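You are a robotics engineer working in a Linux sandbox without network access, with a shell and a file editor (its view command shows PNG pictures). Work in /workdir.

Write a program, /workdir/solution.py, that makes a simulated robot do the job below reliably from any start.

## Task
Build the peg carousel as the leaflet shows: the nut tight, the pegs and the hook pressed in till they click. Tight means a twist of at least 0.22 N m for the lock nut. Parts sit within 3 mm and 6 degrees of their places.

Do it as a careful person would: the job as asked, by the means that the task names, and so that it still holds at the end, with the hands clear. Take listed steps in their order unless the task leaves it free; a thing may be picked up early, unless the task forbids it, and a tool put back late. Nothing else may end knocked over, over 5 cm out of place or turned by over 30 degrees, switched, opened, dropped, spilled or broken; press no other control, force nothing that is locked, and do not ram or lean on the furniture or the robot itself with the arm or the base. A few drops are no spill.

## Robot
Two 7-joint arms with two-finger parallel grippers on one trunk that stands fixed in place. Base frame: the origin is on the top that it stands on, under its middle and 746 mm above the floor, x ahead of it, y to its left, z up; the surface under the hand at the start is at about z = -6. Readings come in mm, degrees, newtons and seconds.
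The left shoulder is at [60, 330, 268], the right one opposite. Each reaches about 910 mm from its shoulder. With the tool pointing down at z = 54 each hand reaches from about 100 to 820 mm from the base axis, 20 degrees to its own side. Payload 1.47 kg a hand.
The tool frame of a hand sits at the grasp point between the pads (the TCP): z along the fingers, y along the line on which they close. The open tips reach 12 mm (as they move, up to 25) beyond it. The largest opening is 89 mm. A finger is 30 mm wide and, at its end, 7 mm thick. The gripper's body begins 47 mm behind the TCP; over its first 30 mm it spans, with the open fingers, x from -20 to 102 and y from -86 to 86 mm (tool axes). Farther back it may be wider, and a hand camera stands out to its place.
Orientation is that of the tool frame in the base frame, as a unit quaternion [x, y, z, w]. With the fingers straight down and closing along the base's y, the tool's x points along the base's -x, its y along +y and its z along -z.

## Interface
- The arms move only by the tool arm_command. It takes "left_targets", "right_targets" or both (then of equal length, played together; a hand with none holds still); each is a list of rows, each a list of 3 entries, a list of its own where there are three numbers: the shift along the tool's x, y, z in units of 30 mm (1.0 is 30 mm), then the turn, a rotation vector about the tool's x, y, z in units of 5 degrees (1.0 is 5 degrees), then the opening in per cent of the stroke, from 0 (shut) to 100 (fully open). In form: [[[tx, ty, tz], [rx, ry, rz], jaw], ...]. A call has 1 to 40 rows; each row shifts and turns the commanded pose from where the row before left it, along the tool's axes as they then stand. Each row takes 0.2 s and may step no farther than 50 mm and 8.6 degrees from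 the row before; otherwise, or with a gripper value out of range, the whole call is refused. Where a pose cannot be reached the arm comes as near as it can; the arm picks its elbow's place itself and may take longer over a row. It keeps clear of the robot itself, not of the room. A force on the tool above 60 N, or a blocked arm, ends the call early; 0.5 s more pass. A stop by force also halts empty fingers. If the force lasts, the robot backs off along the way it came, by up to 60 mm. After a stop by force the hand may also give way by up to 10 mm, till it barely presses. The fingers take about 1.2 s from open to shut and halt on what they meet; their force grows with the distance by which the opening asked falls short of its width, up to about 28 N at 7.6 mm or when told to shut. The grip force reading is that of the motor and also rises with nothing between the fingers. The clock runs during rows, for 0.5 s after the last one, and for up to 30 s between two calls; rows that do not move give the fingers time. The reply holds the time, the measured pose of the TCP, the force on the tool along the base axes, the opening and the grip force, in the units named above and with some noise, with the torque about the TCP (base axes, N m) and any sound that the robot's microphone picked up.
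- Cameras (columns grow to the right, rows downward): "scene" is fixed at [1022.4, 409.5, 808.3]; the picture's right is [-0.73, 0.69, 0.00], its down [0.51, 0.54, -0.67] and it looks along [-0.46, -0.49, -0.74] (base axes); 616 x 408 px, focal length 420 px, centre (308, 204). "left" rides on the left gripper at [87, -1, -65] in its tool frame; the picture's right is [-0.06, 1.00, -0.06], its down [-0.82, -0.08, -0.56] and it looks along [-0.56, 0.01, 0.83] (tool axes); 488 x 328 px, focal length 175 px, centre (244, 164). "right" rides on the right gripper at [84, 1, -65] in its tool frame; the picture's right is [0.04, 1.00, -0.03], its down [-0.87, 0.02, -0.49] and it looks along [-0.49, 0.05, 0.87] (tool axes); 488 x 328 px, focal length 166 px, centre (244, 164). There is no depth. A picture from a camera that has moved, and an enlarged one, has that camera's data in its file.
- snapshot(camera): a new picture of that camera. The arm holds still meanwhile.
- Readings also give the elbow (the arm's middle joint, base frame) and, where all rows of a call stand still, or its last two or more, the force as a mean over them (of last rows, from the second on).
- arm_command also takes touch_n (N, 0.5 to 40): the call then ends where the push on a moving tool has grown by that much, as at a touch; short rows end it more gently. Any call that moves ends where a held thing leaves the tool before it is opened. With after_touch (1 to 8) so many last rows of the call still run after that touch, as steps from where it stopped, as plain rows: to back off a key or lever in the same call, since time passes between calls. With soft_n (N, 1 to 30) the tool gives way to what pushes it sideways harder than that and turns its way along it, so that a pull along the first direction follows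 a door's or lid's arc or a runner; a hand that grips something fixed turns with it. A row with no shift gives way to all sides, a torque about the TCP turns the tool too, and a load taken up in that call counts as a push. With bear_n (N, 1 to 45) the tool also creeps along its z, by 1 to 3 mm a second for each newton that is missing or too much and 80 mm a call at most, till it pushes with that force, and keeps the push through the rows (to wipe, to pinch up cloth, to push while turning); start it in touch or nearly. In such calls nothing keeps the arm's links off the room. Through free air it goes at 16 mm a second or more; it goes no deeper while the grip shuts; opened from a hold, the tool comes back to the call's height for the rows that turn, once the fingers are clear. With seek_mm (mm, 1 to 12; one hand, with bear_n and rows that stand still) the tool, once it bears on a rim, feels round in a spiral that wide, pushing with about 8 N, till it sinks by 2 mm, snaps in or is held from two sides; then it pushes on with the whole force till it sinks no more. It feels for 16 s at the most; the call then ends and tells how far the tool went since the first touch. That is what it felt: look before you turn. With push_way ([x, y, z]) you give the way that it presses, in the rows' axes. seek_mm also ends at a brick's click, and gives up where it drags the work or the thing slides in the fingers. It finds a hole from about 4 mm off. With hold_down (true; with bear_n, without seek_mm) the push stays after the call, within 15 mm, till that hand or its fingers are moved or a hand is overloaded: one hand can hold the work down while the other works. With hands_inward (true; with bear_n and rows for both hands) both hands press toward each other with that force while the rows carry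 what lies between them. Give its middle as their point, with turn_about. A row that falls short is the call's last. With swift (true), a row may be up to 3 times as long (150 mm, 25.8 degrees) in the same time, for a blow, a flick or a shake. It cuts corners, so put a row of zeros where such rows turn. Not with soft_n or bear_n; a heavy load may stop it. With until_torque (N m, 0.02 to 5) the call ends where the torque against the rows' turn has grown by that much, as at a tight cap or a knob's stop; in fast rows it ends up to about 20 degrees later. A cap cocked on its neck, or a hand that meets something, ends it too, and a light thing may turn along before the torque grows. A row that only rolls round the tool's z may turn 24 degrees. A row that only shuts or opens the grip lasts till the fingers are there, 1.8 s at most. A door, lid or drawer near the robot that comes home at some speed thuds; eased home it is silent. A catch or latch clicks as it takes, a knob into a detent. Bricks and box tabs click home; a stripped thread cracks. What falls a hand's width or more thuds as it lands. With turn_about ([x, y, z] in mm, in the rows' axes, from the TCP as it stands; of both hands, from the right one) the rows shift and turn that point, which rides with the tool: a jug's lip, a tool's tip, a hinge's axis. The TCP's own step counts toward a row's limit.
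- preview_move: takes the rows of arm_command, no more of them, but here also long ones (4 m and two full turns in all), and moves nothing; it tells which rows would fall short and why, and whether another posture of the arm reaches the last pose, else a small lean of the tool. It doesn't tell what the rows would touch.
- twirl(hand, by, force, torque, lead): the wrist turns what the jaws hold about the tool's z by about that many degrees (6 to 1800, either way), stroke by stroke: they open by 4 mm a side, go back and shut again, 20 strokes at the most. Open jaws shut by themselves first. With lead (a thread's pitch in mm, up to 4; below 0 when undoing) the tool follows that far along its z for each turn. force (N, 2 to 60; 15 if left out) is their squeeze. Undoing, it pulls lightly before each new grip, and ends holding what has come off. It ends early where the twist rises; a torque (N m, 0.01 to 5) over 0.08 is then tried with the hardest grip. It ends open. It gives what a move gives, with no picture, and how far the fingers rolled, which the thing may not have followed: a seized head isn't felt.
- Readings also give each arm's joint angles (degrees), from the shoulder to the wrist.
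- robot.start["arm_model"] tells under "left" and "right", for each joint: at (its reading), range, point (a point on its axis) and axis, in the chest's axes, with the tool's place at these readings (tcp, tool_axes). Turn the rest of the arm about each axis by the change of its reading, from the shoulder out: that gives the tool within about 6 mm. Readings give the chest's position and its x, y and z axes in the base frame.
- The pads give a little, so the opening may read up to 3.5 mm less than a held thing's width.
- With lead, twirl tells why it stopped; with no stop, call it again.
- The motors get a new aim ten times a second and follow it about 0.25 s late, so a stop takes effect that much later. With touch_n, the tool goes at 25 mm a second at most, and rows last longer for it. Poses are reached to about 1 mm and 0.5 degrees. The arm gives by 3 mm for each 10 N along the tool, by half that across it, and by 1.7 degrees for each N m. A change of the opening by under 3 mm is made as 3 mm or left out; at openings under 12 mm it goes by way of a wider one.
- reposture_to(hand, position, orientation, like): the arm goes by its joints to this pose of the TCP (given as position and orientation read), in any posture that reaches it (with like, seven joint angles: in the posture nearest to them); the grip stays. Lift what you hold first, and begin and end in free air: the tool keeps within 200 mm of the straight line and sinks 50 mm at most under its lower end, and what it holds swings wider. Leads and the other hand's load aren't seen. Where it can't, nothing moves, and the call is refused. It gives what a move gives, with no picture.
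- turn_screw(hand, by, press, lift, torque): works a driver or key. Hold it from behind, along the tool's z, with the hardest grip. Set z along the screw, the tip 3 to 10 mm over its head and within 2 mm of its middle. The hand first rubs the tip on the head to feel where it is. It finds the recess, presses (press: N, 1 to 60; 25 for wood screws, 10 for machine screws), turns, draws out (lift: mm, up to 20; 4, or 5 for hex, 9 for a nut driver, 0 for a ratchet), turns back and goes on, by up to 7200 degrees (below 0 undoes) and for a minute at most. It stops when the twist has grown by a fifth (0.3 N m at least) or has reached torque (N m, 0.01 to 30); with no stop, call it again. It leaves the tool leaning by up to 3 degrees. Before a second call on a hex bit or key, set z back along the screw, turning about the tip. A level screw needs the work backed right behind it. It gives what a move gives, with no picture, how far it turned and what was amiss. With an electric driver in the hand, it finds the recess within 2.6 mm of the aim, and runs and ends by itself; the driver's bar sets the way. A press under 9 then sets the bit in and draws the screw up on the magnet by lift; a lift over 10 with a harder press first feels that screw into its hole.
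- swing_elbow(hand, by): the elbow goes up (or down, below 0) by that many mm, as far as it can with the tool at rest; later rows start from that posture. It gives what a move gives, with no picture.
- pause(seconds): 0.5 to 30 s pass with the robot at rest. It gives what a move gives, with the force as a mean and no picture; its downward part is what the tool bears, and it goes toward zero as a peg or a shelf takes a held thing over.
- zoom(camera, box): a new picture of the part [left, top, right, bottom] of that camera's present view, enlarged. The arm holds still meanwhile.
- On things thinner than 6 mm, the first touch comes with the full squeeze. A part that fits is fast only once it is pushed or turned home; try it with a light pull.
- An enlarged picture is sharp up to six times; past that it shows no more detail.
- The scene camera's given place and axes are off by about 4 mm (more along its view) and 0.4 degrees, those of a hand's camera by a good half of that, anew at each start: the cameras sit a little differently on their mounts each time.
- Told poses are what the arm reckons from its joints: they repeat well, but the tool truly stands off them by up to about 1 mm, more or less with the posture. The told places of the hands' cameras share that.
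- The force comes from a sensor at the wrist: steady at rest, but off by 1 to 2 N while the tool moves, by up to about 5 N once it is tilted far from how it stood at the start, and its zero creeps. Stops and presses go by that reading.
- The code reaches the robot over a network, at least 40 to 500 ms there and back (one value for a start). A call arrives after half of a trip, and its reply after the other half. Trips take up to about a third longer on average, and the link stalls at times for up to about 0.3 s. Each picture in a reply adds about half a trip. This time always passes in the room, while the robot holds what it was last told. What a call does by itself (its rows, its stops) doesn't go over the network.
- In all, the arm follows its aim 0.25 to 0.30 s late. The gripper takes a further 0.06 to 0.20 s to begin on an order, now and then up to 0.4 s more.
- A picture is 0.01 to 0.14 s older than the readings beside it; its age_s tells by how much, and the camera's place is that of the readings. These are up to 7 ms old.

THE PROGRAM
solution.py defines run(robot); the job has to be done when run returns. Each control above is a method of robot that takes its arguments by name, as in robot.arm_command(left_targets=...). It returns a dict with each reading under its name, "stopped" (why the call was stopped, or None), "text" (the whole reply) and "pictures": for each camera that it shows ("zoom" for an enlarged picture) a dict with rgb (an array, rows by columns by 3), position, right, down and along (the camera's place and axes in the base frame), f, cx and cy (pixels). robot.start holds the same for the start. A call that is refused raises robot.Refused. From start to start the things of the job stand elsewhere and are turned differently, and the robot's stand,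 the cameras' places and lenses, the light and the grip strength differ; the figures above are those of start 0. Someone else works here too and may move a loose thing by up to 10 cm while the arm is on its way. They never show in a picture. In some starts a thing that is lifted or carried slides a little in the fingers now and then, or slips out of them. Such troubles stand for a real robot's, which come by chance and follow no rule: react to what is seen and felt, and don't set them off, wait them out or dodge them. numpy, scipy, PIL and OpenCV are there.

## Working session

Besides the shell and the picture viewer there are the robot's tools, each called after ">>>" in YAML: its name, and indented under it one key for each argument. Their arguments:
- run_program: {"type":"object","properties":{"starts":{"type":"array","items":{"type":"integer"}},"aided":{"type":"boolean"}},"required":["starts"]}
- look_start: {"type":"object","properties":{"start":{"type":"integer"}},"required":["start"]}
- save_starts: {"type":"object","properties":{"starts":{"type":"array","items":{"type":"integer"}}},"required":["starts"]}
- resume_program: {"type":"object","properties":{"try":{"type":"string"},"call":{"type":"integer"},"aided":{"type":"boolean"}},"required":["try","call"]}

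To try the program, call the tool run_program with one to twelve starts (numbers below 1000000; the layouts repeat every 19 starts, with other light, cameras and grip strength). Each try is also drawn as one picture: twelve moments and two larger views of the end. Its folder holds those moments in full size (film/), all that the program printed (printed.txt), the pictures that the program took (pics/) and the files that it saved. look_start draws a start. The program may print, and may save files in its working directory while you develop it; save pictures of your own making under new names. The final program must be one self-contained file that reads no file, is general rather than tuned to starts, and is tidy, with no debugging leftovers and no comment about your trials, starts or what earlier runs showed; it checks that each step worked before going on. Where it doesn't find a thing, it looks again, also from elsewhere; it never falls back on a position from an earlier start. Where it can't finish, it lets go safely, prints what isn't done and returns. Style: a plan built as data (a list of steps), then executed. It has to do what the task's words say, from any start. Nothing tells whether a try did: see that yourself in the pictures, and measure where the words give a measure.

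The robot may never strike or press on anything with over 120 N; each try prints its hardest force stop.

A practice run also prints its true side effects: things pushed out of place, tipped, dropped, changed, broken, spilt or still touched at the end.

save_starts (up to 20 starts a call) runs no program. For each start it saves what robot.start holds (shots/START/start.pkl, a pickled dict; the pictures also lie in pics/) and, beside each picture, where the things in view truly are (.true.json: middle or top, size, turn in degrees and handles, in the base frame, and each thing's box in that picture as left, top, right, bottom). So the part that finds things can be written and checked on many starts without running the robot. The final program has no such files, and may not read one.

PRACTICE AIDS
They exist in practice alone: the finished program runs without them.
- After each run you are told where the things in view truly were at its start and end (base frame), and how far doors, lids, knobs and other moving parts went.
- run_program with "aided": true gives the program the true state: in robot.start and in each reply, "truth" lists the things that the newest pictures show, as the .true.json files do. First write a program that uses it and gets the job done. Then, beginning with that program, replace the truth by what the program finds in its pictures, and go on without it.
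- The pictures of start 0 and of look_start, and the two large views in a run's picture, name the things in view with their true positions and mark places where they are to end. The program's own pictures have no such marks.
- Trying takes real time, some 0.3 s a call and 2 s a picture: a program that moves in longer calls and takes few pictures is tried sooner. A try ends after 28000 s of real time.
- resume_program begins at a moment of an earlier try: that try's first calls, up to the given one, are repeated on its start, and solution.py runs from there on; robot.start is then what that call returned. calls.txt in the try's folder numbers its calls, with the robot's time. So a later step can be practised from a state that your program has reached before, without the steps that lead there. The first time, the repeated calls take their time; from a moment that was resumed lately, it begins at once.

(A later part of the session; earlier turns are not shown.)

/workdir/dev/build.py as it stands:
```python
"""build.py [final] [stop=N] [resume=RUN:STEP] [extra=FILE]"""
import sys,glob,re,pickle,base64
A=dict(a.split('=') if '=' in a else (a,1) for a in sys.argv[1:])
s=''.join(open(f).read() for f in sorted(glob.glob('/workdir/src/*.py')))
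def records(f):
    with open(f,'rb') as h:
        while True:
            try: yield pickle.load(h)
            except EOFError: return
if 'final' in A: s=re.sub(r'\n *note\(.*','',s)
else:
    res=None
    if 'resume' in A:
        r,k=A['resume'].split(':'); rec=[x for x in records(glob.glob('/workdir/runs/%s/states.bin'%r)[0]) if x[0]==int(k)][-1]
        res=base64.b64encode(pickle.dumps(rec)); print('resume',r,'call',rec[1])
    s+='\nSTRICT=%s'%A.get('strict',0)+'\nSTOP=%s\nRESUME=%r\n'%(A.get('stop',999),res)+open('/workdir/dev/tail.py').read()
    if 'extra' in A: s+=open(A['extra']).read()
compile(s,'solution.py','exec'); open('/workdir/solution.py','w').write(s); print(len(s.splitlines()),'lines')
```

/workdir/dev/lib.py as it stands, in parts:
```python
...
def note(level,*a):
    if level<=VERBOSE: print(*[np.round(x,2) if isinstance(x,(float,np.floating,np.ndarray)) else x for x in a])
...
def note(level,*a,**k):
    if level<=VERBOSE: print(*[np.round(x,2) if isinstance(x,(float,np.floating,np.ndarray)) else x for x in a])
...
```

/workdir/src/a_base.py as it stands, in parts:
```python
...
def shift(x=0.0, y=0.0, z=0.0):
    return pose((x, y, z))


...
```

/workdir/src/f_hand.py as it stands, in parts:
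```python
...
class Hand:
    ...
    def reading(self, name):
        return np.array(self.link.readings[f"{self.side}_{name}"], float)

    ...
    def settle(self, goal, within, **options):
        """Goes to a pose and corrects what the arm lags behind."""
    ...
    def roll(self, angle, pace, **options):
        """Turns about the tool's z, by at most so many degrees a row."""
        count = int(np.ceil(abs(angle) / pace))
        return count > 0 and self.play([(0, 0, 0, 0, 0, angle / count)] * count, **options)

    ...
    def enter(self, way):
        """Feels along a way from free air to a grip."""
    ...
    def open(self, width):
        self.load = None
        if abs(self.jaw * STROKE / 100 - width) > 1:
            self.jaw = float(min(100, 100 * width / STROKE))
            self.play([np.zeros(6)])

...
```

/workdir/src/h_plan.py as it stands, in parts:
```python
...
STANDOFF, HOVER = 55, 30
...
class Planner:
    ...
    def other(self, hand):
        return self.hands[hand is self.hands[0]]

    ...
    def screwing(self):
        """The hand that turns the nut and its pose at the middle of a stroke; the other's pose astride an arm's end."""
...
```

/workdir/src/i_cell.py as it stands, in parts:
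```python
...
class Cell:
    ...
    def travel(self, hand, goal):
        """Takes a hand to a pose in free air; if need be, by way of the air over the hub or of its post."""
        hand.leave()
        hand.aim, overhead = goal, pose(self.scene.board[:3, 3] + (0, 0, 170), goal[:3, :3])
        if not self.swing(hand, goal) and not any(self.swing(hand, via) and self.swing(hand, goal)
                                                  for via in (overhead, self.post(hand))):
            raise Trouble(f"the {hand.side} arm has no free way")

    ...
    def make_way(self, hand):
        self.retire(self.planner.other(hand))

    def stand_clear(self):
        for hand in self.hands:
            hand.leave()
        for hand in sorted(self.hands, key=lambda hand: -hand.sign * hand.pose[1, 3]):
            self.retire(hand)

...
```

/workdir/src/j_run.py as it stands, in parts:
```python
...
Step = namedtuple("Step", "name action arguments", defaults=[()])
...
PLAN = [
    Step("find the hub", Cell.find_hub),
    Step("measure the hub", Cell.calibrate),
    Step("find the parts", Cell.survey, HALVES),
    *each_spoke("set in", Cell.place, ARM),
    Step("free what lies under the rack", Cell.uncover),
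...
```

>>> run_program:
  starts: [100,101,102,103,104,105,106,107,108,109]

```text
start 100: the program ran to its end; ended at 1586 s after 1008 calls; force stops 0; side effects: none; picture: runs/028_start100/film.png
truly, at the start (base frame, mm): carousel arm middle [640.0, -295.0, 19.0], turned 94.0 degrees; carousel arm middle [598.0, -298.0, 19.0], turned 94.0 degrees; carousel arm middle [512.0, -304.0, 9.0], turned 157.0 degrees; carousel arm middle [684.0, -384.0, -2.0], turned 19.0 degrees; carousel arm middle [617.0, -188.0, 9.0], turned -150.0 degrees; carousel arm middle [364.0, -345.0, 4.0], turned 78.0 degrees; hanging peg middle [400.0, 185.0, 43.0], turned 54.0 degrees; hanging peg middle [443.0, 236.0, 43.0], turned -131.0 degrees; hanging peg middle [570.0, 242.0, 12.0], turned 30.0 degrees; hanging peg middle [495.0, 143.0, 43.0], turned -111.0 degrees; hanging peg middle [397.0, 233.0, 43.0], turned 5.0 degrees; hanging peg middle [541.0, 146.0, 43.0], turned -20.0 degrees; hanging peg middle [534.0, 241.0, 43.0], turned -66.0 degrees; hanging peg middle [403.0, 137.0, 43.0], turned 174.0 degrees; hanging peg middle [538.0, 194.0, 43.0], turned 12.0 degrees; hanging peg middle [573.0, 180.0, 12.0], turned -168.0 degrees
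truly, at the end (base frame, mm): carousel arm middle [523.0, -129.0, 60.0], turned -88.0 degrees; carousel arm middle [584.0, -92.0, 60.0], turned -29.0 degrees; carousel arm middle [459.0, -95.0, 60.0], turned -148.0 degrees; carousel arm middle [457.0, -21.0, 60.0], turned 151.0 degrees; carousel arm middle [583.0, -19.0, 60.0], turned 31.0 degrees; carousel arm middle [519.0, 16.0, 60.0], turned 91.0 degrees; hanging peg middle [582.0, -90.0, 51.0], turned -39.0 degrees; hanging peg middle [459.0, -23.0, 51.0], turned -133.0 degrees; hanging peg middle [519.0, 14.0, 51.0], turned 1.0 degrees; hanging peg middle [580.0, -20.0, 51.0], turned -158.0 degrees; hanging peg middle [461.0, -93.0, 51.0], turned 4.0 degrees; hanging peg middle [522.0, -127.0, 51.0], turned -20.0 degrees; hanging peg middle [620.0, 4.0, 51.0], turned -128.0 degrees; hanging peg middle [419.0, 0.0, 51.0], turned 170.0 degrees; hanging peg middle [422.0, -118.0, 51.0], turned -21.0 degrees; hanging peg middle [622.0, -112.0, 51.0], turned 134.0 degrees
set in yellow peg 5: the yellow peg slipped out of the fingers
set in yellow peg 5: the yellow peg is no longer where it was seen
set in yellow peg 6: a hook lay in the way of the yellow peg
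The carousel is built.

start 101: the program ran to its end; ended at 1984 s after 1233 calls; force stops 0; side effects: none; picture: runs/028_start101/film.png
truly, at the start (base frame, mm): carousel arm middle [552.0, -433.0, 18.0], turned 68.0 degrees; carousel arm middle [505.0, -371.0, 20.0], turned 75.0 degrees; carousel arm middle [508.0, -249.0, 10.0], turned 163.0 degrees; carousel arm middle [304.0, -438.0, 5.0], turned -1.0 degrees; carousel arm middle [415.0, -418.0, 19.0], turned 3.0 degrees; carousel arm middle [399.0, -205.0, 10.0], turned 98.0 degrees; hanging peg middle [469.0, 150.0, 44.0], turned 68.0 degrees; hanging peg middle [591.0, 68.0, 44.0], turned -111.0 degrees; hanging peg middle [526.0, 184.0, 44.0], turned 24.0 degrees; hanging peg middle [482.0, 196.0, 44.0], turned 74.0 degrees; hanging peg middle [615.0, 161.0, 44.0], turned 134.0 degrees; hanging peg middle [658.0, 67.0, 13.0], turned -124.0 degrees; hanging peg middle [546.0, 80.0, 44.0], turned 139.0 degrees; hanging peg middle [502.0, 92.0, 44.0], turned -155.0 degrees; hanging peg middle [568.0, 31.0, 13.0], turned 165.0 degrees; hanging peg middle [600.0, 118.0, 13.0], turned 112.0 degrees
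truly, at the end (base frame, mm): carousel arm middle [460.0, -62.0, 62.0], turned 131.0 degrees; carousel arm middle [485.0, -185.0, 62.0], turned -108.0 degrees; carousel arm middle [556.0, -171.0, 62.0], turned -48.0 degrees; carousel arm middle [532.0, -48.0, 62.0], turned 71.0 degrees; carousel arm middle [437.0, -131.0, 62.0], turned -168.0 degrees; carousel arm middle [579.0, -103.0, 62.0], turned 11.0 degrees; hanging peg middle [577.0, -103.0, 52.0], turned 5.0 degrees; hanging peg middle [554.0, -169.0, 52.0], turned -101.0 degrees; hanging peg middle [531.0, -50.0, 52.0], turned 37.0 degrees; hanging peg middle [462.0, -64.0, 52.0], turned 56.0 degrees; hanging peg middle [439.0, -130.0, 52.0], turned 86.0 degrees; hanging peg middle [485.0, -183.0, 52.0], turned -3.0 degrees; hanging peg middle [622.0, -94.0, 52.0], turned 60.0 degrees; hanging peg middle [546.0, -7.0, 52.0], turned -143.0 degrees; hanging peg middle [585.0, -204.0, 52.0], turned -90.0 degrees; hanging peg middle [471.0, -227.0, 52.0], turned -30.0 degrees
set in arm 6: the arm had to be raked out first
free what lies under the rack: a yellow peg lay in the way of the red peg
free what lies under the rack: the red peg had to be raked out first
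set in red peg 1: the red peg has to be taken anew
set in red peg 2: the red peg has slid too far to be passed on
set in red peg 2: the red peg has slid too far to be passed on
set in red peg 2: the red peg has to be taken anew
The carousel is built.

start 102: the program ran to its end; ended at 1758 s after 1076 calls; force stops 0; side effects: none; picture: runs/028_start102/film.png
truly, at the start (base frame, mm): carousel arm middle [701.0, -78.0, 5.0], turned 136.0 degrees; carousel arm middle [698.0, -236.0, 9.0], turned 170.0 degrees; carousel arm middle [600.0, -139.0, 19.0], turned 99.0 degrees; carousel arm middle [558.0, -145.0, 19.0], turned 99.0 degrees; carousel arm middle [532.0, -28.0, 10.0], turned 30.0 degrees; carousel arm middle [416.0, -206.0, 4.0], turned -96.0 degrees; hanging peg middle [445.0, 337.0, 44.0], turned -6.0 degrees; hanging peg middle [407.0, 283.0, 44.0], turned -106.0 degrees; hanging peg middle [453.0, 290.0, 44.0], turned -69.0 degrees; hanging peg middle [498.0, 297.0, 44.0], turned -160.0 degrees; hanging peg middle [483.0, 392.0, 44.0], turned 66.0 degrees; hanging peg middle [536.0, 351.0, 44.0], turned 29.0 degrees; hanging peg middle [392.0, 377.0, 44.0], turned -6.0 degrees; hanging peg middle [438.0, 385.0, 44.0], turned -42.0 degrees; hanging peg middle [400.0, 330.0, 44.0], turned 108.0 degrees; hanging peg middle [529.0, 399.0, 44.0], turned 45.0 degrees
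truly, at the end (base frame, mm): carousel arm middle [600.0, 145.0, 61.0], turned 37.0 degrees; carousel arm middle [533.0, 173.0, 61.0], turned 97.0 degrees; carousel arm middle [551.0, 29.0, 61.0], turned -83.0 degrees; carousel arm middle [610.0, 73.0, 61.0], turned -22.0 degrees; carousel arm middle [484.0, 57.0, 61.0], turned -143.0 degrees; carousel arm middle [475.0, 129.0, 61.0], turned 157.0 degrees; hanging peg middle [534.0, 170.0, 52.0], turned -36.0 degrees; hanging peg middle [607.0, 74.0, 52.0], turned -153.0 degrees; hanging peg middle [478.0, 128.0, 52.0], turned -101.0 degrees; hanging peg middle [487.0, 58.0, 52.0], turned 154.0 degrees; hanging peg middle [598.0, 143.0, 52.0], turned 49.0 degrees; hanging peg middle [551.0, 31.0, 52.0], turned 11.0 degrees; hanging peg middle [635.0, 171.0, 52.0], turned -21.0 degrees; hanging peg middle [435.0, 146.0, 52.0], turned -105.0 degrees; hanging peg middle [450.0, 30.0, 52.0], turned 32.0 degrees; hanging peg middle [650.0, 57.0, 52.0], turned -1.0 degrees
set in arm 5: the left arm was stopped: stopped in row 2 (left hand): the arm was blocked (upper arm on something outside); the commanded pose is now the measured one
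set in red peg 6: a hook lay in the way of the red peg
set in red peg 6: the red peg has to be taken anew
The carousel is built.

start 103: the program ran to its end; ended at 1890 s after 1040 calls; force stops 0; side effects: none; picture: runs/028_start103/film.png
truly, at the start (base frame, mm): carousel arm middle [608.0, -309.0, 26.0], turned -103.0 degrees; carousel arm middle [566.0, -280.0, 26.0], turned 85.0 degrees; carousel arm middle [525.0, -276.0, 26.0], turned 85.0 degrees; carousel arm middle [483.0, -272.0, 26.0], turned 85.0 degrees; carousel arm middle [468.0, -163.0, 16.0], turned -9.0 degrees; carousel arm middle [407.0, -249.0, 26.0], turned 67.0 degrees; hanging peg middle [417.0, 216.0, 19.0], turned -88.0 degrees; hanging peg middle [643.0, 170.0, 19.0], turned 134.0 degrees; hanging peg middle [578.0, 167.0, 51.0], turned 156.0 degrees; hanging peg middle [491.0, 223.0, 51.0], turned 111.0 degrees; hanging peg middle [587.0, 263.0, 51.0], turned 8.0 degrees; hanging peg middle [582.0, 215.0, 51.0], turned 147.0 degrees; hanging peg middle [449.0, 275.0, 51.0], turned 17.0 degrees; hanging peg middle [532.0, 171.0, 51.0], turned -116.0 degrees; hanging peg middle [441.0, 180.0, 51.0], turned 149.0 degrees; hanging peg middle [633.0, 212.0, 19.0], turned 11.0 degrees
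truly, at the end (base frame, mm): carousel arm middle [534.0, 43.0, 68.0], turned 84.0 degrees; carousel arm middle [520.0, -102.0, 68.0], turned -96.0 degrees; carousel arm middle [586.0, -72.0, 68.0], turned -35.0 degrees; carousel arm middle [461.0, -59.0, 68.0], turned -156.0 degrees; carousel arm middle [468.0, 13.0, 68.0], turned 144.0 degrees; carousel arm middle [593.0, 1.0, 68.0], turned 24.0 degrees; hanging peg middle [584.0, -70.0, 59.0], turned -152.0 degrees; hanging peg middle [520.0, -99.0, 59.0], turned 161.0 degrees; hanging peg middle [463.0, -58.0, 59.0], turned 140.0 degrees; hanging peg middle [534.0, 40.0, 59.0], turned 111.0 degrees; hanging peg middle [470.0, 11.0, 59.0], turned -24.0 degrees; hanging peg middle [591.0, 0.0, 59.0], turned 147.0 degrees; hanging peg middle [421.0, -77.0, 59.0], turned -19.0 degrees; hanging peg middle [633.0, 18.0, 58.0], turned -116.0 degrees; hanging peg middle [621.0, -97.0, 59.0], turned 178.0 degrees; hanging peg middle [515.0, -145.0, 59.0], turned -16.0 degrees
set in arm 5: the arm slipped out of the fingers
set in yellow peg 2: the yellow peg has to be taken anew
The carousel is built.

start 104: the program ran to its end; ended at 1766 s after 982 calls; force stops 0; side effects: none; picture: runs/028_start104/film.png
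truly, at the start (base frame, mm): carousel arm middle [651.0, -243.0, 5.0], turned -103.0 degrees; carousel arm middle [605.0, -104.0, 9.0], turned 110.0 degrees; carousel arm middle [523.0, -236.0, 19.0], turned 91.0 degrees; carousel arm middle [481.0, -237.0, 19.0], turned 91.0 degrees; carousel arm middle [416.0, -123.0, 9.0], turned -38.0 degrees; carousel arm middle [362.0, -293.0, 10.0], turned -115.0 degrees; hanging peg middle [436.0, 257.0, 44.0], turned -11.0 degrees; hanging peg middle [579.0, 176.0, 13.0], turned -14.0 degrees; hanging peg middle [564.0, 226.0, 12.0], turned -105.0 degrees; hanging peg middle [482.0, 258.0, 44.0], turned 143.0 degrees; hanging peg middle [528.0, 306.0, 44.0], turned 119.0 degrees; hanging peg middle [635.0, 221.0, 7.0], turned -57.0 degrees; hanging peg middle [564.0, 295.0, 12.0], turned -170.0 degrees; hanging peg middle [390.0, 256.0, 44.0], turned 21.0 degrees; hanging peg middle [391.0, 208.0, 44.0], turned -3.0 degrees; hanging peg middle [482.0, 306.0, 44.0], turned 29.0 degrees
truly, at the end (base frame, mm): carousel arm middle [505.0, 82.0, 61.0], turned 86.0 degrees; carousel arm middle [434.0, -22.0, 61.0], turned -154.0 degrees; carousel arm middle [495.0, -63.0, 61.0], turned -94.0 degrees; carousel arm middle [560.0, -31.0, 61.0], turned -34.0 degrees; carousel arm middle [565.0, 42.0, 61.0], turned 26.0 degrees; carousel arm middle [439.0, 50.0, 61.0], turned 147.0 degrees; hanging peg middle [505.0, 79.0, 52.0], turned -45.0 degrees; hanging peg middle [558.0, -29.0, 52.0], turned 27.0 degrees; hanging peg middle [437.0, -21.0, 52.0], turned -150.0 degrees; hanging peg middle [441.0, 48.0, 52.0], turned 122.0 degrees; hanging peg middle [563.0, 40.0, 52.0], turned 118.0 degrees; hanging peg middle [495.0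, -60.0, 52.0], turned 87.0 degrees; hanging peg middle [492.0, -106.0, 52.0], turned 117.0 degrees; hanging peg middle [604.0, 60.0, 52.0], turned -13.0 degrees; hanging peg middle [395.0, -41.0, 52.0], turned -23.0 degrees; hanging peg middle [508.0, 125.0, 52.0], turned -6.0 degrees
set in yellow peg 3: the yellow peg has to be taken anew
set in yellow peg 3: the yellow peg is no longer where it was seen
The carousel is built.

start 105: the program ran to its end; ended at 1514 s after 1019 calls; force stops 0; side effects: none; picture: runs/028_start105/film.png
truly, at the start (base frame, mm): carousel arm middle [568.0, -237.0, 24.0], turned 79.0 degrees; carousel arm middle [527.0, -229.0, 24.0], turned 79.0 degrees; carousel arm middle [485.0, -221.0, 24.0], turned 79.0 degrees; carousel arm middle [444.0, -213.0, 24.0], turned 79.0 degrees; carousel arm middle [403.0, -206.0, 24.0], turned 79.0 degrees; carousel arm middle [362.0, -198.0, 24.0], turned 79.0 degrees; hanging peg middle [582.0, 215.0, 49.0], turned -7.0 degrees; hanging peg middle [510.0, 326.0, 49.0], turned 39.0 degrees; hanging peg middle [546.0, 270.0, 49.0], turned -164.0 degrees; hanging peg middle [537.0, 223.0, 49.0], turned 180.0 degrees; hanging peg middle [464.0, 335.0, 49.0], turned 70.0 degrees; hanging peg middle [634.0, 298.0, 17.0], turned -99.0 degrees; hanging peg middle [600.0, 309.0, 49.0], turned -30.0 degrees; hanging peg middle [438.0, 202.0, 17.0], turned 139.0 degrees; hanging peg middle [651.0, 222.0, 17.0], turned 13.0 degrees; hanging peg middle [492.0, 232.0, 49.0], turned -78.0 degrees
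truly, at the end (base frame, mm): carousel arm middle [495.0, -46.0, 66.0], turned -104.0 degrees; carousel arm middle [565.0, -26.0, 66.0], turned -44.0 degrees; carousel arm middle [443.0, 4.0, 66.0], turned -164.0 degrees; carousel arm middle [582.0, 45.0, 66.0], turned 16.0 degrees; carousel arm middle [460.0, 75.0, 66.0], turned 136.0 degrees; carousel arm middle [530.0, 95.0, 66.0], turned 76.0 degrees; hanging peg middle [495.0, -44.0, 57.0], turned -28.0 degrees; hanging peg middle [462.0, 73.0, 57.0], turned -8.0 degrees; hanging peg middle [580.0, 44.0, 57.0], turned -165.0 degrees; hanging peg middle [445.0, 5.0, 57.0], turned 132.0 degrees; hanging peg middle [563.0, -24.0, 57.0], turned 37.0 degrees; hanging peg middle [529.0, 92.0, 57.0], turned 113.0 degrees; hanging peg middle [401.0, -8.0, 57.0], turned -107.0 degrees; hanging peg middle [596.0, -56.0, 57.0], turned -171.0 degrees; hanging peg middle [484.0, -88.0, 57.0], turned -11.0 degrees; hanging peg middle [540.0, 137.0, 57.0], turned -96.0 degrees
set in yellow peg 6: a hook lay in the way of the yellow peg
set in yellow peg 6: the yellow peg has to be taken anew
set in red peg 1: the red peg has to be taken anew
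The carousel is built.

start 106: the program ran to its end; ended at 1954 s after 1159 calls; force stops 0; side effects: none; picture: runs/028_start106/film.png
truly, at the start (base frame, mm): carousel arm middle [537.0, -374.0, 26.0], turned 57.0 degrees; carousel arm middle [516.0, -523.0, 4.0], turned -19.0 degrees; carousel arm middle [481.0, -362.0, 26.0], turned 76.0 degrees; carousel arm middle [635.0, -208.0, 10.0], turned 42.0 degrees; carousel arm middle [383.0, -421.0, 26.0], turned 77.0 degrees; carousel arm middle [337.0, -354.0, 25.0], turned 59.0 degrees; hanging peg middle [419.0, 94.0, 13.0], turned -152.0 degrees; hanging peg middle [562.0, 134.0, 50.0], turned 172.0 degrees; hanging peg middle [496.0, 51.0, 50.0], turned 161.0 degrees; hanging peg middle [507.0, 97.0, 50.0], turned -123.0 degrees; hanging peg middle [451.0, 61.0, 50.0], turned 165.0 degrees; hanging peg middle [692.0, 105.0, 19.0], turned -13.0 degrees; hanging peg middle [473.0, 154.0, 50.0], turned 28.0 degrees; hanging peg middle [607.0, 124.0, 50.0], turned -125.0 degrees; hanging peg middle [518.0, 144.0, 50.0], turned 100.0 degrees; hanging peg middle [541.0, 40.0, 50.0], turned 11.0 degrees
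truly, at the end (base frame, mm): carousel arm middle [439.0, -174.0, 68.0], turned -167.0 degrees; carousel arm middle [460.0, -105.0, 68.0], turned 133.0 degrees; carousel arm middle [489.0, -227.0, 68.0], turned -107.0 degrees; carousel arm middle [531.0, -88.0, 68.0], turned 73.0 degrees; carousel arm middle [560.0, -211.0, 68.0], turned -47.0 degrees; carousel arm middle [581.0, -141.0, 68.0], turned 14.0 degrees; hanging peg middle [558.0, -209.0, 58.0], turned 140.0 degrees; hanging peg middle [578.0, -142.0, 58.0], turned 80.0 degrees; hanging peg middle [462.0, -106.0, 58.0], turned 159.0 degrees; hanging peg middle [530.0, -91.0, 58.0], turned -157.0 degrees; hanging peg middle [442.0, -174.0, 58.0], turned 178.0 degrees; hanging peg middle [490.0, -225.0, 58.0], turned 76.0 degrees; hanging peg middle [543.0, -47.0, 58.0], turned 40.0 degrees; hanging peg middle [397.0, -184.0, 58.0], turned -128.0 degrees; hanging peg middle [430.0, -73.0, 58.0], turned 52.0 degrees; hanging peg middle [623.0, -131.0, 58.0], turned 8.0 degrees
set in arm 1: the arm has to be taken anew
free what lies under the rack: the yellow peg had to be raked out first
set in yellow peg 2: the yellow peg has to be taken anew
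set in red peg 1: the red peg has to be taken anew
set in red peg 4: the right arm falls short
set in red peg 4: the right arm falls short
set in red peg 4: reposture_to was refused: it found no way there; nothing moved
set the hook on: the left arm was stopped: stopped in row 1 (left hand): the held thing left the tool; the commanded pose is now the measured one
set the hook on: the hook had to be raked out first
set the hook on: the fingers shut to 0 mm on the hook, not 46 mm
set the hook on: the left arm was stopped: stopped in row 1 (left hand): the held thing left the tool; the commanded pose is now the measured one
straighten arm 6: the left arm has no free way
The carousel is built.

start 107: the program ran to its end; ended at 1621 s after 966 calls; force stops 0; side effects: none; picture: runs/028_start107/film.png
truly, at the start (base frame, mm): carousel arm middle [566.0, -296.0, 22.0], turned 81.0 degrees; carousel arm middle [525.0, -290.0, 22.0], turned 81.0 degrees; carousel arm middle [593.0, -193.0, 9.0], turned -12.0 degrees; carousel arm middle [442.0, -277.0, 22.0], turned 81.0 degrees; carousel arm middle [401.0, -270.0, 22.0], turned 81.0 degrees; carousel arm middle [359.0, -263.0, 22.0], turned 81.0 degrees; hanging peg middle [483.0, 217.0, 47.0], turned 18.0 degrees; hanging peg middle [536.0, 258.0, 47.0], turned -85.0 degrees; hanging peg middle [623.0, 252.0, 16.0], turned -179.0 degrees; hanging peg middle [613.0, 210.0, 16.0], turned -15.0 degrees; hanging peg middle [647.0, 159.0, 16.0], turned -91.0 degrees; hanging peg middle [566.0, 156.0, 47.0], turned -97.0 degrees; hanging peg middle [387.0, 266.0, 4.0], turned -87.0 degrees; hanging peg middle [394.0, 151.0, 15.0], turned -170.0 degrees; hanging peg middle [438.0, 225.0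, 47.0], turned 137.0 degrees; hanging peg middle [574.0, 203.0, 47.0], turned -4.0 degrees
truly, at the end (base frame, mm): carousel arm middle [488.0, -108.0, 64.0], turned -101.0 degrees; carousel arm middle [557.0, -85.0, 64.0], turned -42.0 degrees; carousel arm middle [518.0, 34.0, 64.0], turned 77.0 degrees; carousel arm middle [434.0, -59.0, 64.0], turned -162.0 degrees; carousel arm middle [572.0, -15.0, 64.0], turned 17.0 degrees; carousel arm middle [449.0, 12.0, 64.0], turned 138.0 degrees; hanging peg middle [570.0, -15.0, 55.0], turned 30.0 degrees; hanging peg middle [436.0, -58.0, 55.0], turned -119.0 degrees; hanging peg middle [518.0, 32.0, 55.0], turned -5.0 degrees; hanging peg middle [451.0, 10.0, 55.0], turned 147.0 degrees; hanging peg middle [489.0, -105.0, 55.0], turned 172.0 degrees; hanging peg middle [555.0, -84.0, 55.0], turned -143.0 degrees; hanging peg middle [480.0, -150.0, 55.0], turned -32.0 degrees; hanging peg middle [590.0, -114.0, 55.0], turned 92.0 degrees; hanging peg middle [614.0, -2.0, 55.0], turned 178.0 degrees; hanging peg middle [393.0, -72.0, 55.0], turned -6.0 degrees
set in yellow peg 5: a hook lay in the way of the yellow peg
set in yellow peg 5: the yellow peg has to be taken anew
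The carousel is built.

start 108: the program ran to its end; ended at 1634 s after 978 calls; force stops 0; side effects: none; picture: runs/028_start108/film.png
truly, at the start (base frame, mm): carousel arm middle [665.0, -209.0, 10.0], turned 116.0 degrees; carousel arm middle [576.0, -152.0, 20.0], turned 101.0 degrees; carousel arm middle [524.0, -141.0, 20.0], turned 106.0 degrees; carousel arm middle [622.0, -6.0, 4.0], turned 125.0 degrees; carousel arm middle [490.0, -247.0, 17.0], turned 84.0 degrees; carousel arm middle [411.0, -183.0, 20.0], turned 101.0 degrees; hanging peg middle [480.0, 395.0, 14.0], turned 34.0 degrees; hanging peg middle [463.0, 281.0, 45.0], turned -20.0 degrees; hanging peg middle [310.0, 350.0, 45.0], turned 161.0 degrees; hanging peg middle [539.0, 291.0, 14.0], turned -155.0 degrees; hanging peg middle [445.0, 376.0, 45.0], turned 114.0 degrees; hanging peg middle [409.0, 320.0, 45.0], turned -46.0 degrees; hanging peg middle [328.0, 255.0, 45.0], turned 168.0 degrees; hanging peg middle [373.0, 264.0, 45.0], turned 163.0 degrees; hanging peg middle [494.0, 310.0, 14.0], turned -179.0 degrees; hanging peg middle [400.0, 367.0, 45.0], turned 102.0 degrees
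truly, at the end (base frame, mm): carousel arm middle [460.0, 151.0, 62.0], turned 97.0 degrees; carousel arm middle [479.0, 7.0, 62.0], turned -83.0 degrees; carousel arm middle [528.0, 123.0, 62.0], turned 37.0 degrees; carousel arm middle [402.0, 107.0, 62.0], turned 157.0 degrees; carousel arm middle [411.0, 35.0, 62.0], turned -143.0 degrees; carousel arm middle [537.0, 51.0, 62.0], turned -23.0 degrees; hanging peg middle [534.0, 52.0, 53.0], turned 158.0 degrees; hanging peg middle [414.0, 36.0, 53.0], turned -85.0 degrees; hanging peg middle [405.0, 106.0, 53.0], turned 82.0 degrees; hanging peg middle [478.0, 10.0, 53.0], turned 158.0 degrees; hanging peg middle [525.0, 121.0, 53.0], turned 70.0 degrees; hanging peg middle [461.0, 149.0, 53.0], turned -48.0 degrees; hanging peg middle [377.0, 9.0, 53.0], turned 135.0 degrees; hanging peg middle [362.0, 124.0, 53.0], turned 129.0 degrees; hanging peg middle [484.0, -36.0, 53.0], turned 138.0 degrees; hanging peg middle [562.0, 149.0, 53.0], turned 84.0 degrees
The carousel is built.

start 109: the program ran to its end; ended at 1672 s after 1055 calls; force stops 0; side effects: none; picture: runs/028_start109/film.png
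truly, at the start (base frame, mm): carousel arm middle [640.0, 50.0, 5.0], turned 26.0 degrees; carousel arm middle [622.0, -79.0, 17.0], turned 104.0 degrees; carousel arm middle [708.0, -114.0, 8.0], turned -22.0 degrees; carousel arm middle [541.0, -99.0, 17.0], turned 104.0 degrees; carousel arm middle [465.0, -209.0, 1.0], turned 21.0 degrees; carousel arm middle [449.0, -74.0, 17.0], turned 46.0 degrees; hanging peg middle [432.0, 383.0, 42.0], turned -51.0 degrees; hanging peg middle [372.0, 276.0, 10.0], turned -177.0 degrees; hanging peg middle [399.0, 326.0, 42.0], turned 79.0 degrees; hanging peg middle [530.0, 418.0, 10.0], turned 162.0 degrees; hanging peg middle [466.0, 441.0, 42.0], turned 86.0 degrees; hanging peg middle [388.0, 372.0, 42.0], turned 41.0 degrees; hanging peg middle [332.0, 408.0, 42.0], turned -79.0 degrees; hanging peg middle [354.0, 315.0, 42.0], turned 104.0 degrees; hanging peg middle [477.0, 394.0, 42.0], turned 137.0 degrees; hanging peg middle [559.0, 327.0, 10.0], turned 4.0 degrees
truly, at the end (base frame, mm): carousel arm middle [434.0, 165.0, 59.0], turned 164.0 degrees; carousel arm middle [522.0, 75.0, 59.0], turned -76.0 degrees; carousel arm middle [487.0, 216.0, 59.0], turned 104.0 degrees; carousel arm middle [574.0, 125.0, 59.0], turned -16.0 degrees; carousel arm middle [452.0, 94.0, 59.0], turned -135.0 degrees; carousel arm middle [557.0, 196.0, 59.0], turned 44.0 degrees; hanging peg middle [555.0, 194.0, 50.0], turned -51.0 degrees; hanging peg middle [571.0, 126.0, 50.0], turned -13.0 degrees; hanging peg middle [437.0, 165.0, 50.0], turned 48.0 degrees; hanging peg middle [521.0, 77.0, 50.0], turned 101.0 degrees; hanging peg middle [454.0, 96.0, 50.0], turned 11.0 degrees; hanging peg middle [487.0, 213.0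, 50.0], turned -3.0 degrees; hanging peg middle [476.0, 258.0, 50.0], turned -123.0 degrees; hanging peg middle [588.0, 226.0, 50.0], turned 45.0 degrees; hanging peg middle [421.0, 64.0, 50.0], turned 92.0 degrees; hanging peg middle [533.0, 33.0, 50.0], turned 100.0 degrees
set in yellow peg 2: the yellow peg has to be taken anew
set in red peg 2: the red peg has to be taken anew
The carousel is built.
```

```bash
cd /workdir && cp solution.py tmp/final_028.py; ls runs/028_start102 runs/028_start102/film; ls runs/028_start102/pics | tail -4; ls runs/028_start102/pics | wc -l; sed -n 1,5p runs/028_start102/calls.txt | cut -c1-300; grep -n -iE "stop|block|leant" runs/028_start10*/calls.txt | cut -c1-220 | grep -viE "touch" | head -30
```

```text
runs/028_start102:
calls.txt
film
film.png
pics
printed.txt
solution.py

runs/028_start102/film:
00_0s.png
01_56s.png
02_114s.png
03_178s.png
04_279s.png
05_432s.png
06_592s.png
07_812s.png
08_1002s.png
09_1235s.png
10_1445s.png
11_1758s.png
995_zoom.json
995_zoom.png
996_zoom.json
996_zoom.png
510
1 0.1 s zoom
2 3.2 s reposture_to
3 8.2 s reposture_to
4 10.3 s reposture_to
5 10.4 s zoom
```

View /workdir/runs/028_start102/film.png

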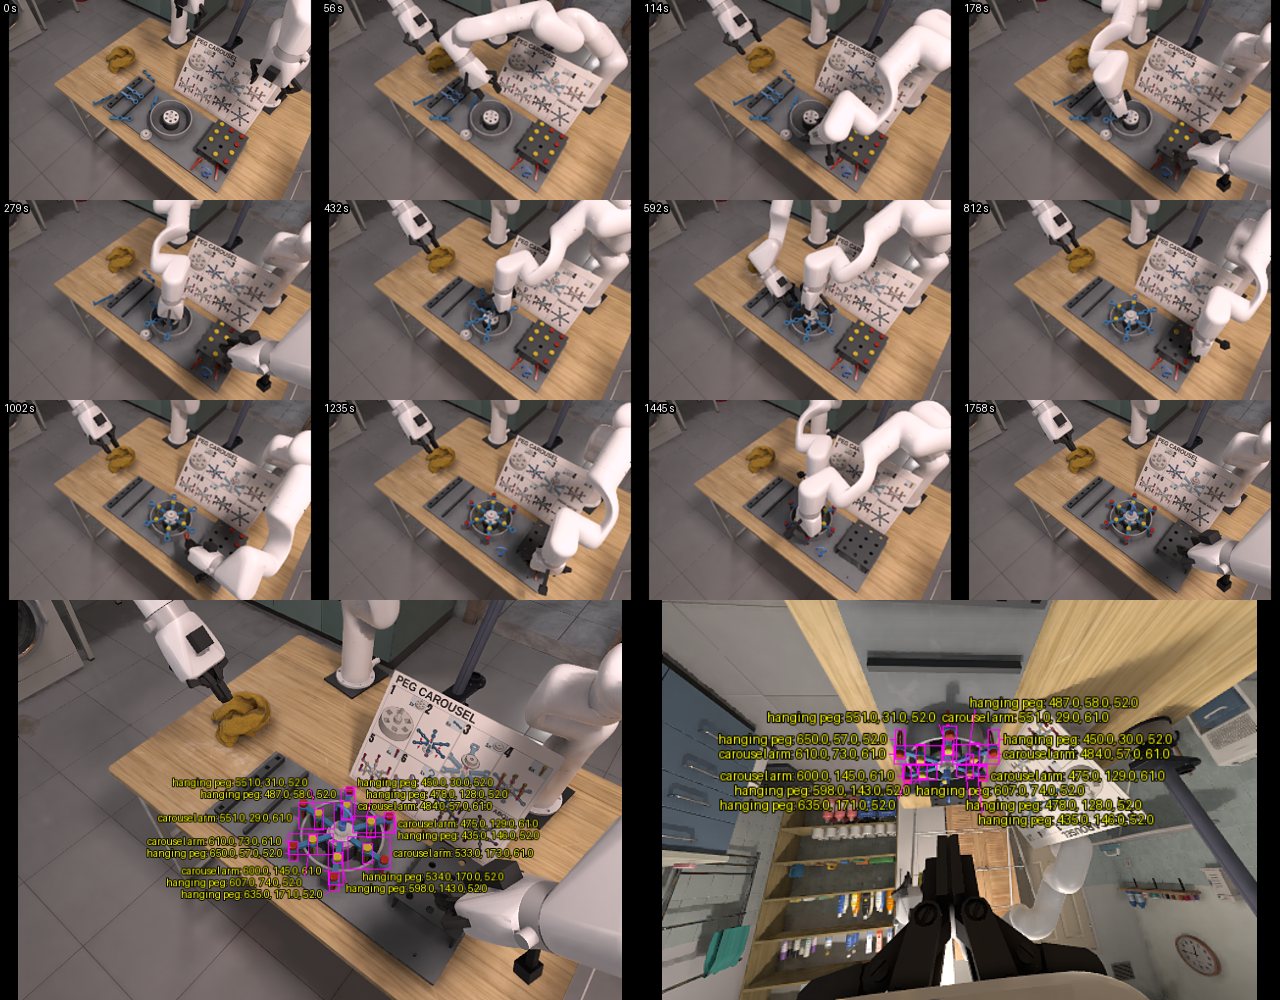

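```bash
cd /workdir && cat > tmp/fin.py <<'E'
import sys,glob,re,cv2,numpy as np
tiles=[]
for d in sorted(glob.glob('/workdir/runs/%s*'%sys.argv[1]),key=lambda d:int(d.split('start')[1])):
    fs=sorted(glob.glob(d+'/pics/*_zoom.png'),key=lambda f:int(re.findall(r'(\d+)_zoom',f)[0]))[-2:]
    for f in fs:
        im=cv2.imread(f); im=cv2.resize(im,(400,269)); cv2.putText(im,d.split('start')[1],(5,20),0,0.7,(0,255,0),2); tiles.append(im)
while len(tiles)%4: tiles.append(tiles[0]*0)
cv2.imwrite('/workdir/tmp/a.png',np.vstack([np.hstack(tiles[k:k+4]) for k in range(0,len(tiles),4)]))
E
python tmp/fin.py 028
```

```text
(no output)
```

View /workdir/tmp/a.png

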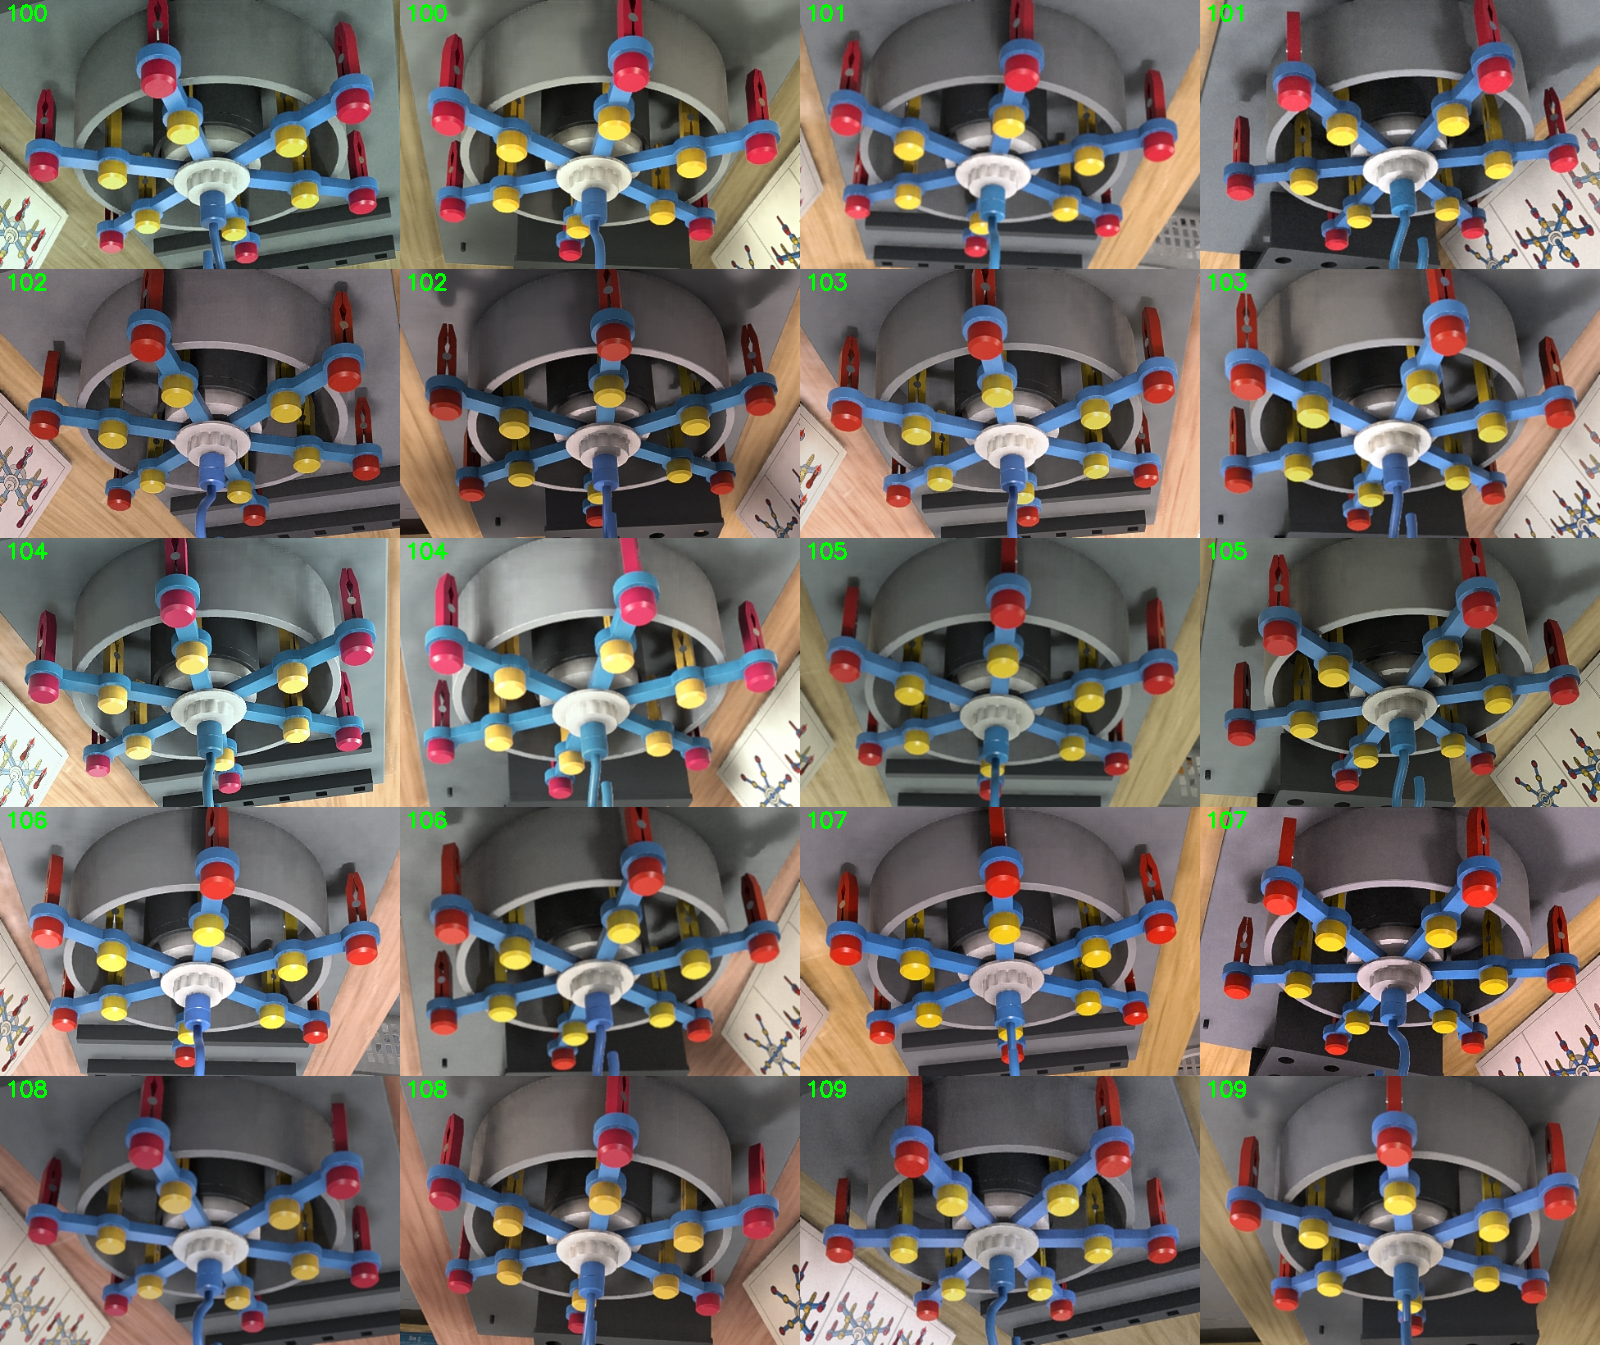

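```bash
cd /workdir && cat dev/hits.sh; cat dev/tail.py; grep -c "leant" runs/02[4-7]_*/log.txt; grep -h "leant" runs/027_*/log.txt | cut -c1-260 | head
```

```text
#!/bin/bash
for r in "$@"; do echo "== $r"; grep -E " (arm_co|repost) " runs/$r/log.txt | grep -B1 -E "blocked|passed its" | grep -v '^--' | sed "s/^ *[0-9]* *//; s/  */ /g; s/arm_co //; s/stopped.*hand): the//; s/; the comm.*//; s/Tz [-0-9.]* //" | cut -c1-150 | head -${N:-10}; done


# ---- development harness
import pickle, io, time, base64, zlib, traceback, builtins
_G=globals(); _S=dict(calls=0,t0=time.time(),cell=None,keeps=[],truth={},n=0)
_log=open('log.txt','w')
def _fmt(x):
    if isinstance(x,(float,np.floating)): return '%.2f'%x
    if isinstance(x,np.ndarray): return '['+' '.join('%.2f'%v if abs(v)<10 else '%.1f'%v for v in x.ravel())+']'
    return str(x)
class _P(pickle.Pickler):
    def persistent_id(s,o):
        if isinstance(o,Kind): return ('kind',KINDS.index(o))
        if isinstance(o,type) and _G.get(o.__name__) is o and o.__name__ not in ('Rotation','partial','product','islice'): return ('class',o.__name__)
        if isinstance(o,Link): return ('link',0)
        if isinstance(o,np.ndarray) and o.dtype==np.uint8 and o.ndim==3:
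            if not s.pictures: return ('zeros',o.shape)
            return ('jpg',cv2.imencode('.jpg',o,[cv2.IMWRITE_JPEG_QUALITY,97,cv2.IMWRITE_JPEG_SAMPLING_FACTOR,cv2.IMWRITE_JPEG_SAMPLING_FACTOR_444])[1].tobytes())
        if isinstance(o,dict) and o and set(o)<={'blue','red','white','yellow','pale'}: return ('empty',0)
class _U(pickle.Unpickler):
    def persistent_load(s,p):
        k,v=p
        return KINDS[v] if k=='kind' else _G[v] if k=='class' else s.link if k=='link' else np.zeros(v,np.uint8) if k=='zeros' else {} if k=='empty' else cv2.imdecode(np.frombuffer(v,np.uint8),1)
def _dumps(o,pictures=True):
    b=io.BytesIO(); p=_P(b); p.pictures=pictures; p.dump(o); return zlib.compress(b.getvalue(),1)
def _loads(b,link=None):
    u=_U(io.BytesIO(zlib.decompress(b))); u.link=link; return u.load()
def note(level,*a,keep=None,truth=None):
    if keep is not None:
        with open('keeps.bin','ab') as f: pickle.dump((a[0],_dumps(keep)),f)
        a+=('#%d'%_S['n'],); _S['n']+=1
    if truth is not None and _S['truth'] and truth.kind in (ARM,YELLOW,RED):
        c=apply(truth.T,(50,0,-3.5) if truth.kind is ARM else (0,0,-21))
        a+=('truth',min((np.array(t['centre'])-c for t in _S['truth']),key=norm))
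    text=' '.join(map(_fmt,a))
    _log.write('%4d %4d %s%s\n'%(time.time()-_S['t0'],_S['calls'],'  '*level,text)); _log.flush()
    if level==0: builtins.print(text[:150])
def print(*a): note(1,'TROUBLE',*a)
_call=Link.call
def _logged(self,name,**k):
    _S['calls']+=1
    r=_call(self,name,**k)
    if r.get('truth') and name=='zoom': _S['truth']=r['truth']
    if name!='zoom':
        h=k.get('hand') or ('left' if 'left_targets' in k else 'right')
        note(3,name[:6],h[0],len(k.get(h+'_targets',[])),{a:b for a,b in k.items() if a in('touch_n','bear_n','seek_mm','until_torque')} or '',np.array(r[h+'_position']),'F',np.array(r[h+'_contact_force']),'Tz',r[h+'_torque'][2],'w',r[h+'_gripper_width'],'J',np.int32(r[h+'_joint angles']).tolist(),(r['stopped'] or '')[:110],{a:b for a,b in r.items() if not a.startswith(('left','right','chest','stopped')) and a not in('text','pictures','truth','time')} or '')
    return r
Link.call=_logged
_attempt=attempt
def attempt(cell,step):
    i=PLAN.index(step)
    if i<_S.get('first',0): return True
    with open('states.bin','ab') as f: pickle.dump((i,_S['calls'],_dumps((cell,{k:v for k,v in cell.link.readings.items() if k!='pictures'}),False)),f)
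    if i>=STOP: return True
    note(1,'==== STEP',i,step.name,'t',cell.link.readings['time'])
    try: ok=_attempt(cell,step)
    except Exception: ok=False; note(1,traceback.format_exc()); builtins.print(i,traceback.format_exc()[-150:])
    if not ok: note(0,'FAILED',i)
    return ok or (i>11 and not STRICT)
_run=run; _Cell=Cell
def run(robot):
    if RESUME:
        _S['first'],_S['calls'],b=pickle.loads(base64.b64decode(RESUME))
        cell=_loads(b,Link(robot))[0]
        Cell.__init__=lambda self,robot: self.__dict__.update(cell.__dict__)
    try: _run(robot)
    except Exception: note(1,traceback.format_exc()); builtins.print(traceback.format_exc()[-700:])
    builtins.print('end',int(time.time()-_S['t0']),'s',_S['calls'],'calls')
runs/024_start1072/log.txt:0
runs/024_start2013/log.txt:0
runs/024_start46/log.txt:0
runs/025_start46/log.txt:0
runs/025_start57/log.txt:0
runs/025_start58/log.txt:0
runs/025_start59/log.txt:0
runs/025_start63/log.txt:0
runs/025_start64/log.txt:0
runs/025_start67/log.txt:0
runs/025_start68/log.txt:2
runs/025_start71/log.txt:0
runs/025_start73/log.txt:0
runs/025_start74/log.txt:0
runs/025_start75/log.txt:0
runs/026_start73/log.txt:0
runs/027_start58/log.txt:0
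runs/027_start59/log.txt:0
runs/027_start63/log.txt:0
runs/027_start71/log.txt:0
runs/027_start75/log.txt:0
runs/027_start83/log.txt:0
runs/027_start86/log.txt:0
runs/027_start88/log.txt:0
runs/027_start92/log.txt:0
runs/027_start93/log.txt:0
```

```bash
cd /workdir && cat > dev/x_undo.py <<'E'

def _undo(self):
    scene = self.scene
    hand, middle, astride = self.planner.screwing()
    helper = self.planner.other(hand)
    self.make_way(hand)
    self.travel(hand, shift(z=HOVER) @ middle)
    self.travel(helper, astride @ shift(z=-STANDOFF))
    helper.open(38); helper.enter([helper.pose, astride]); helper.open(26.5)
    hand.exit = [hand.pose]; hand.open(46); hand.settle(middle, 1, touch_n=5)
    zero = hand.reading("torque")[2]; hand.open(0); felt=[hand.reading("torque")[2]-zero]
    for k in range(24):
        hand.roll(-1, 1); felt.append(hand.reading("torque")[2]-zero)
    note(0, 'UNDO', np.array(felt))
    hand.open(46); helper.open(38); self.stand_clear()
PLAN[36:] = PLAN[38:44] + [Step('undo test', _undo)] + PLAN[36:38] + PLAN[44:]
E
python dev/build.py extra=dev/x_undo.py
```

```text
2275 lines
```

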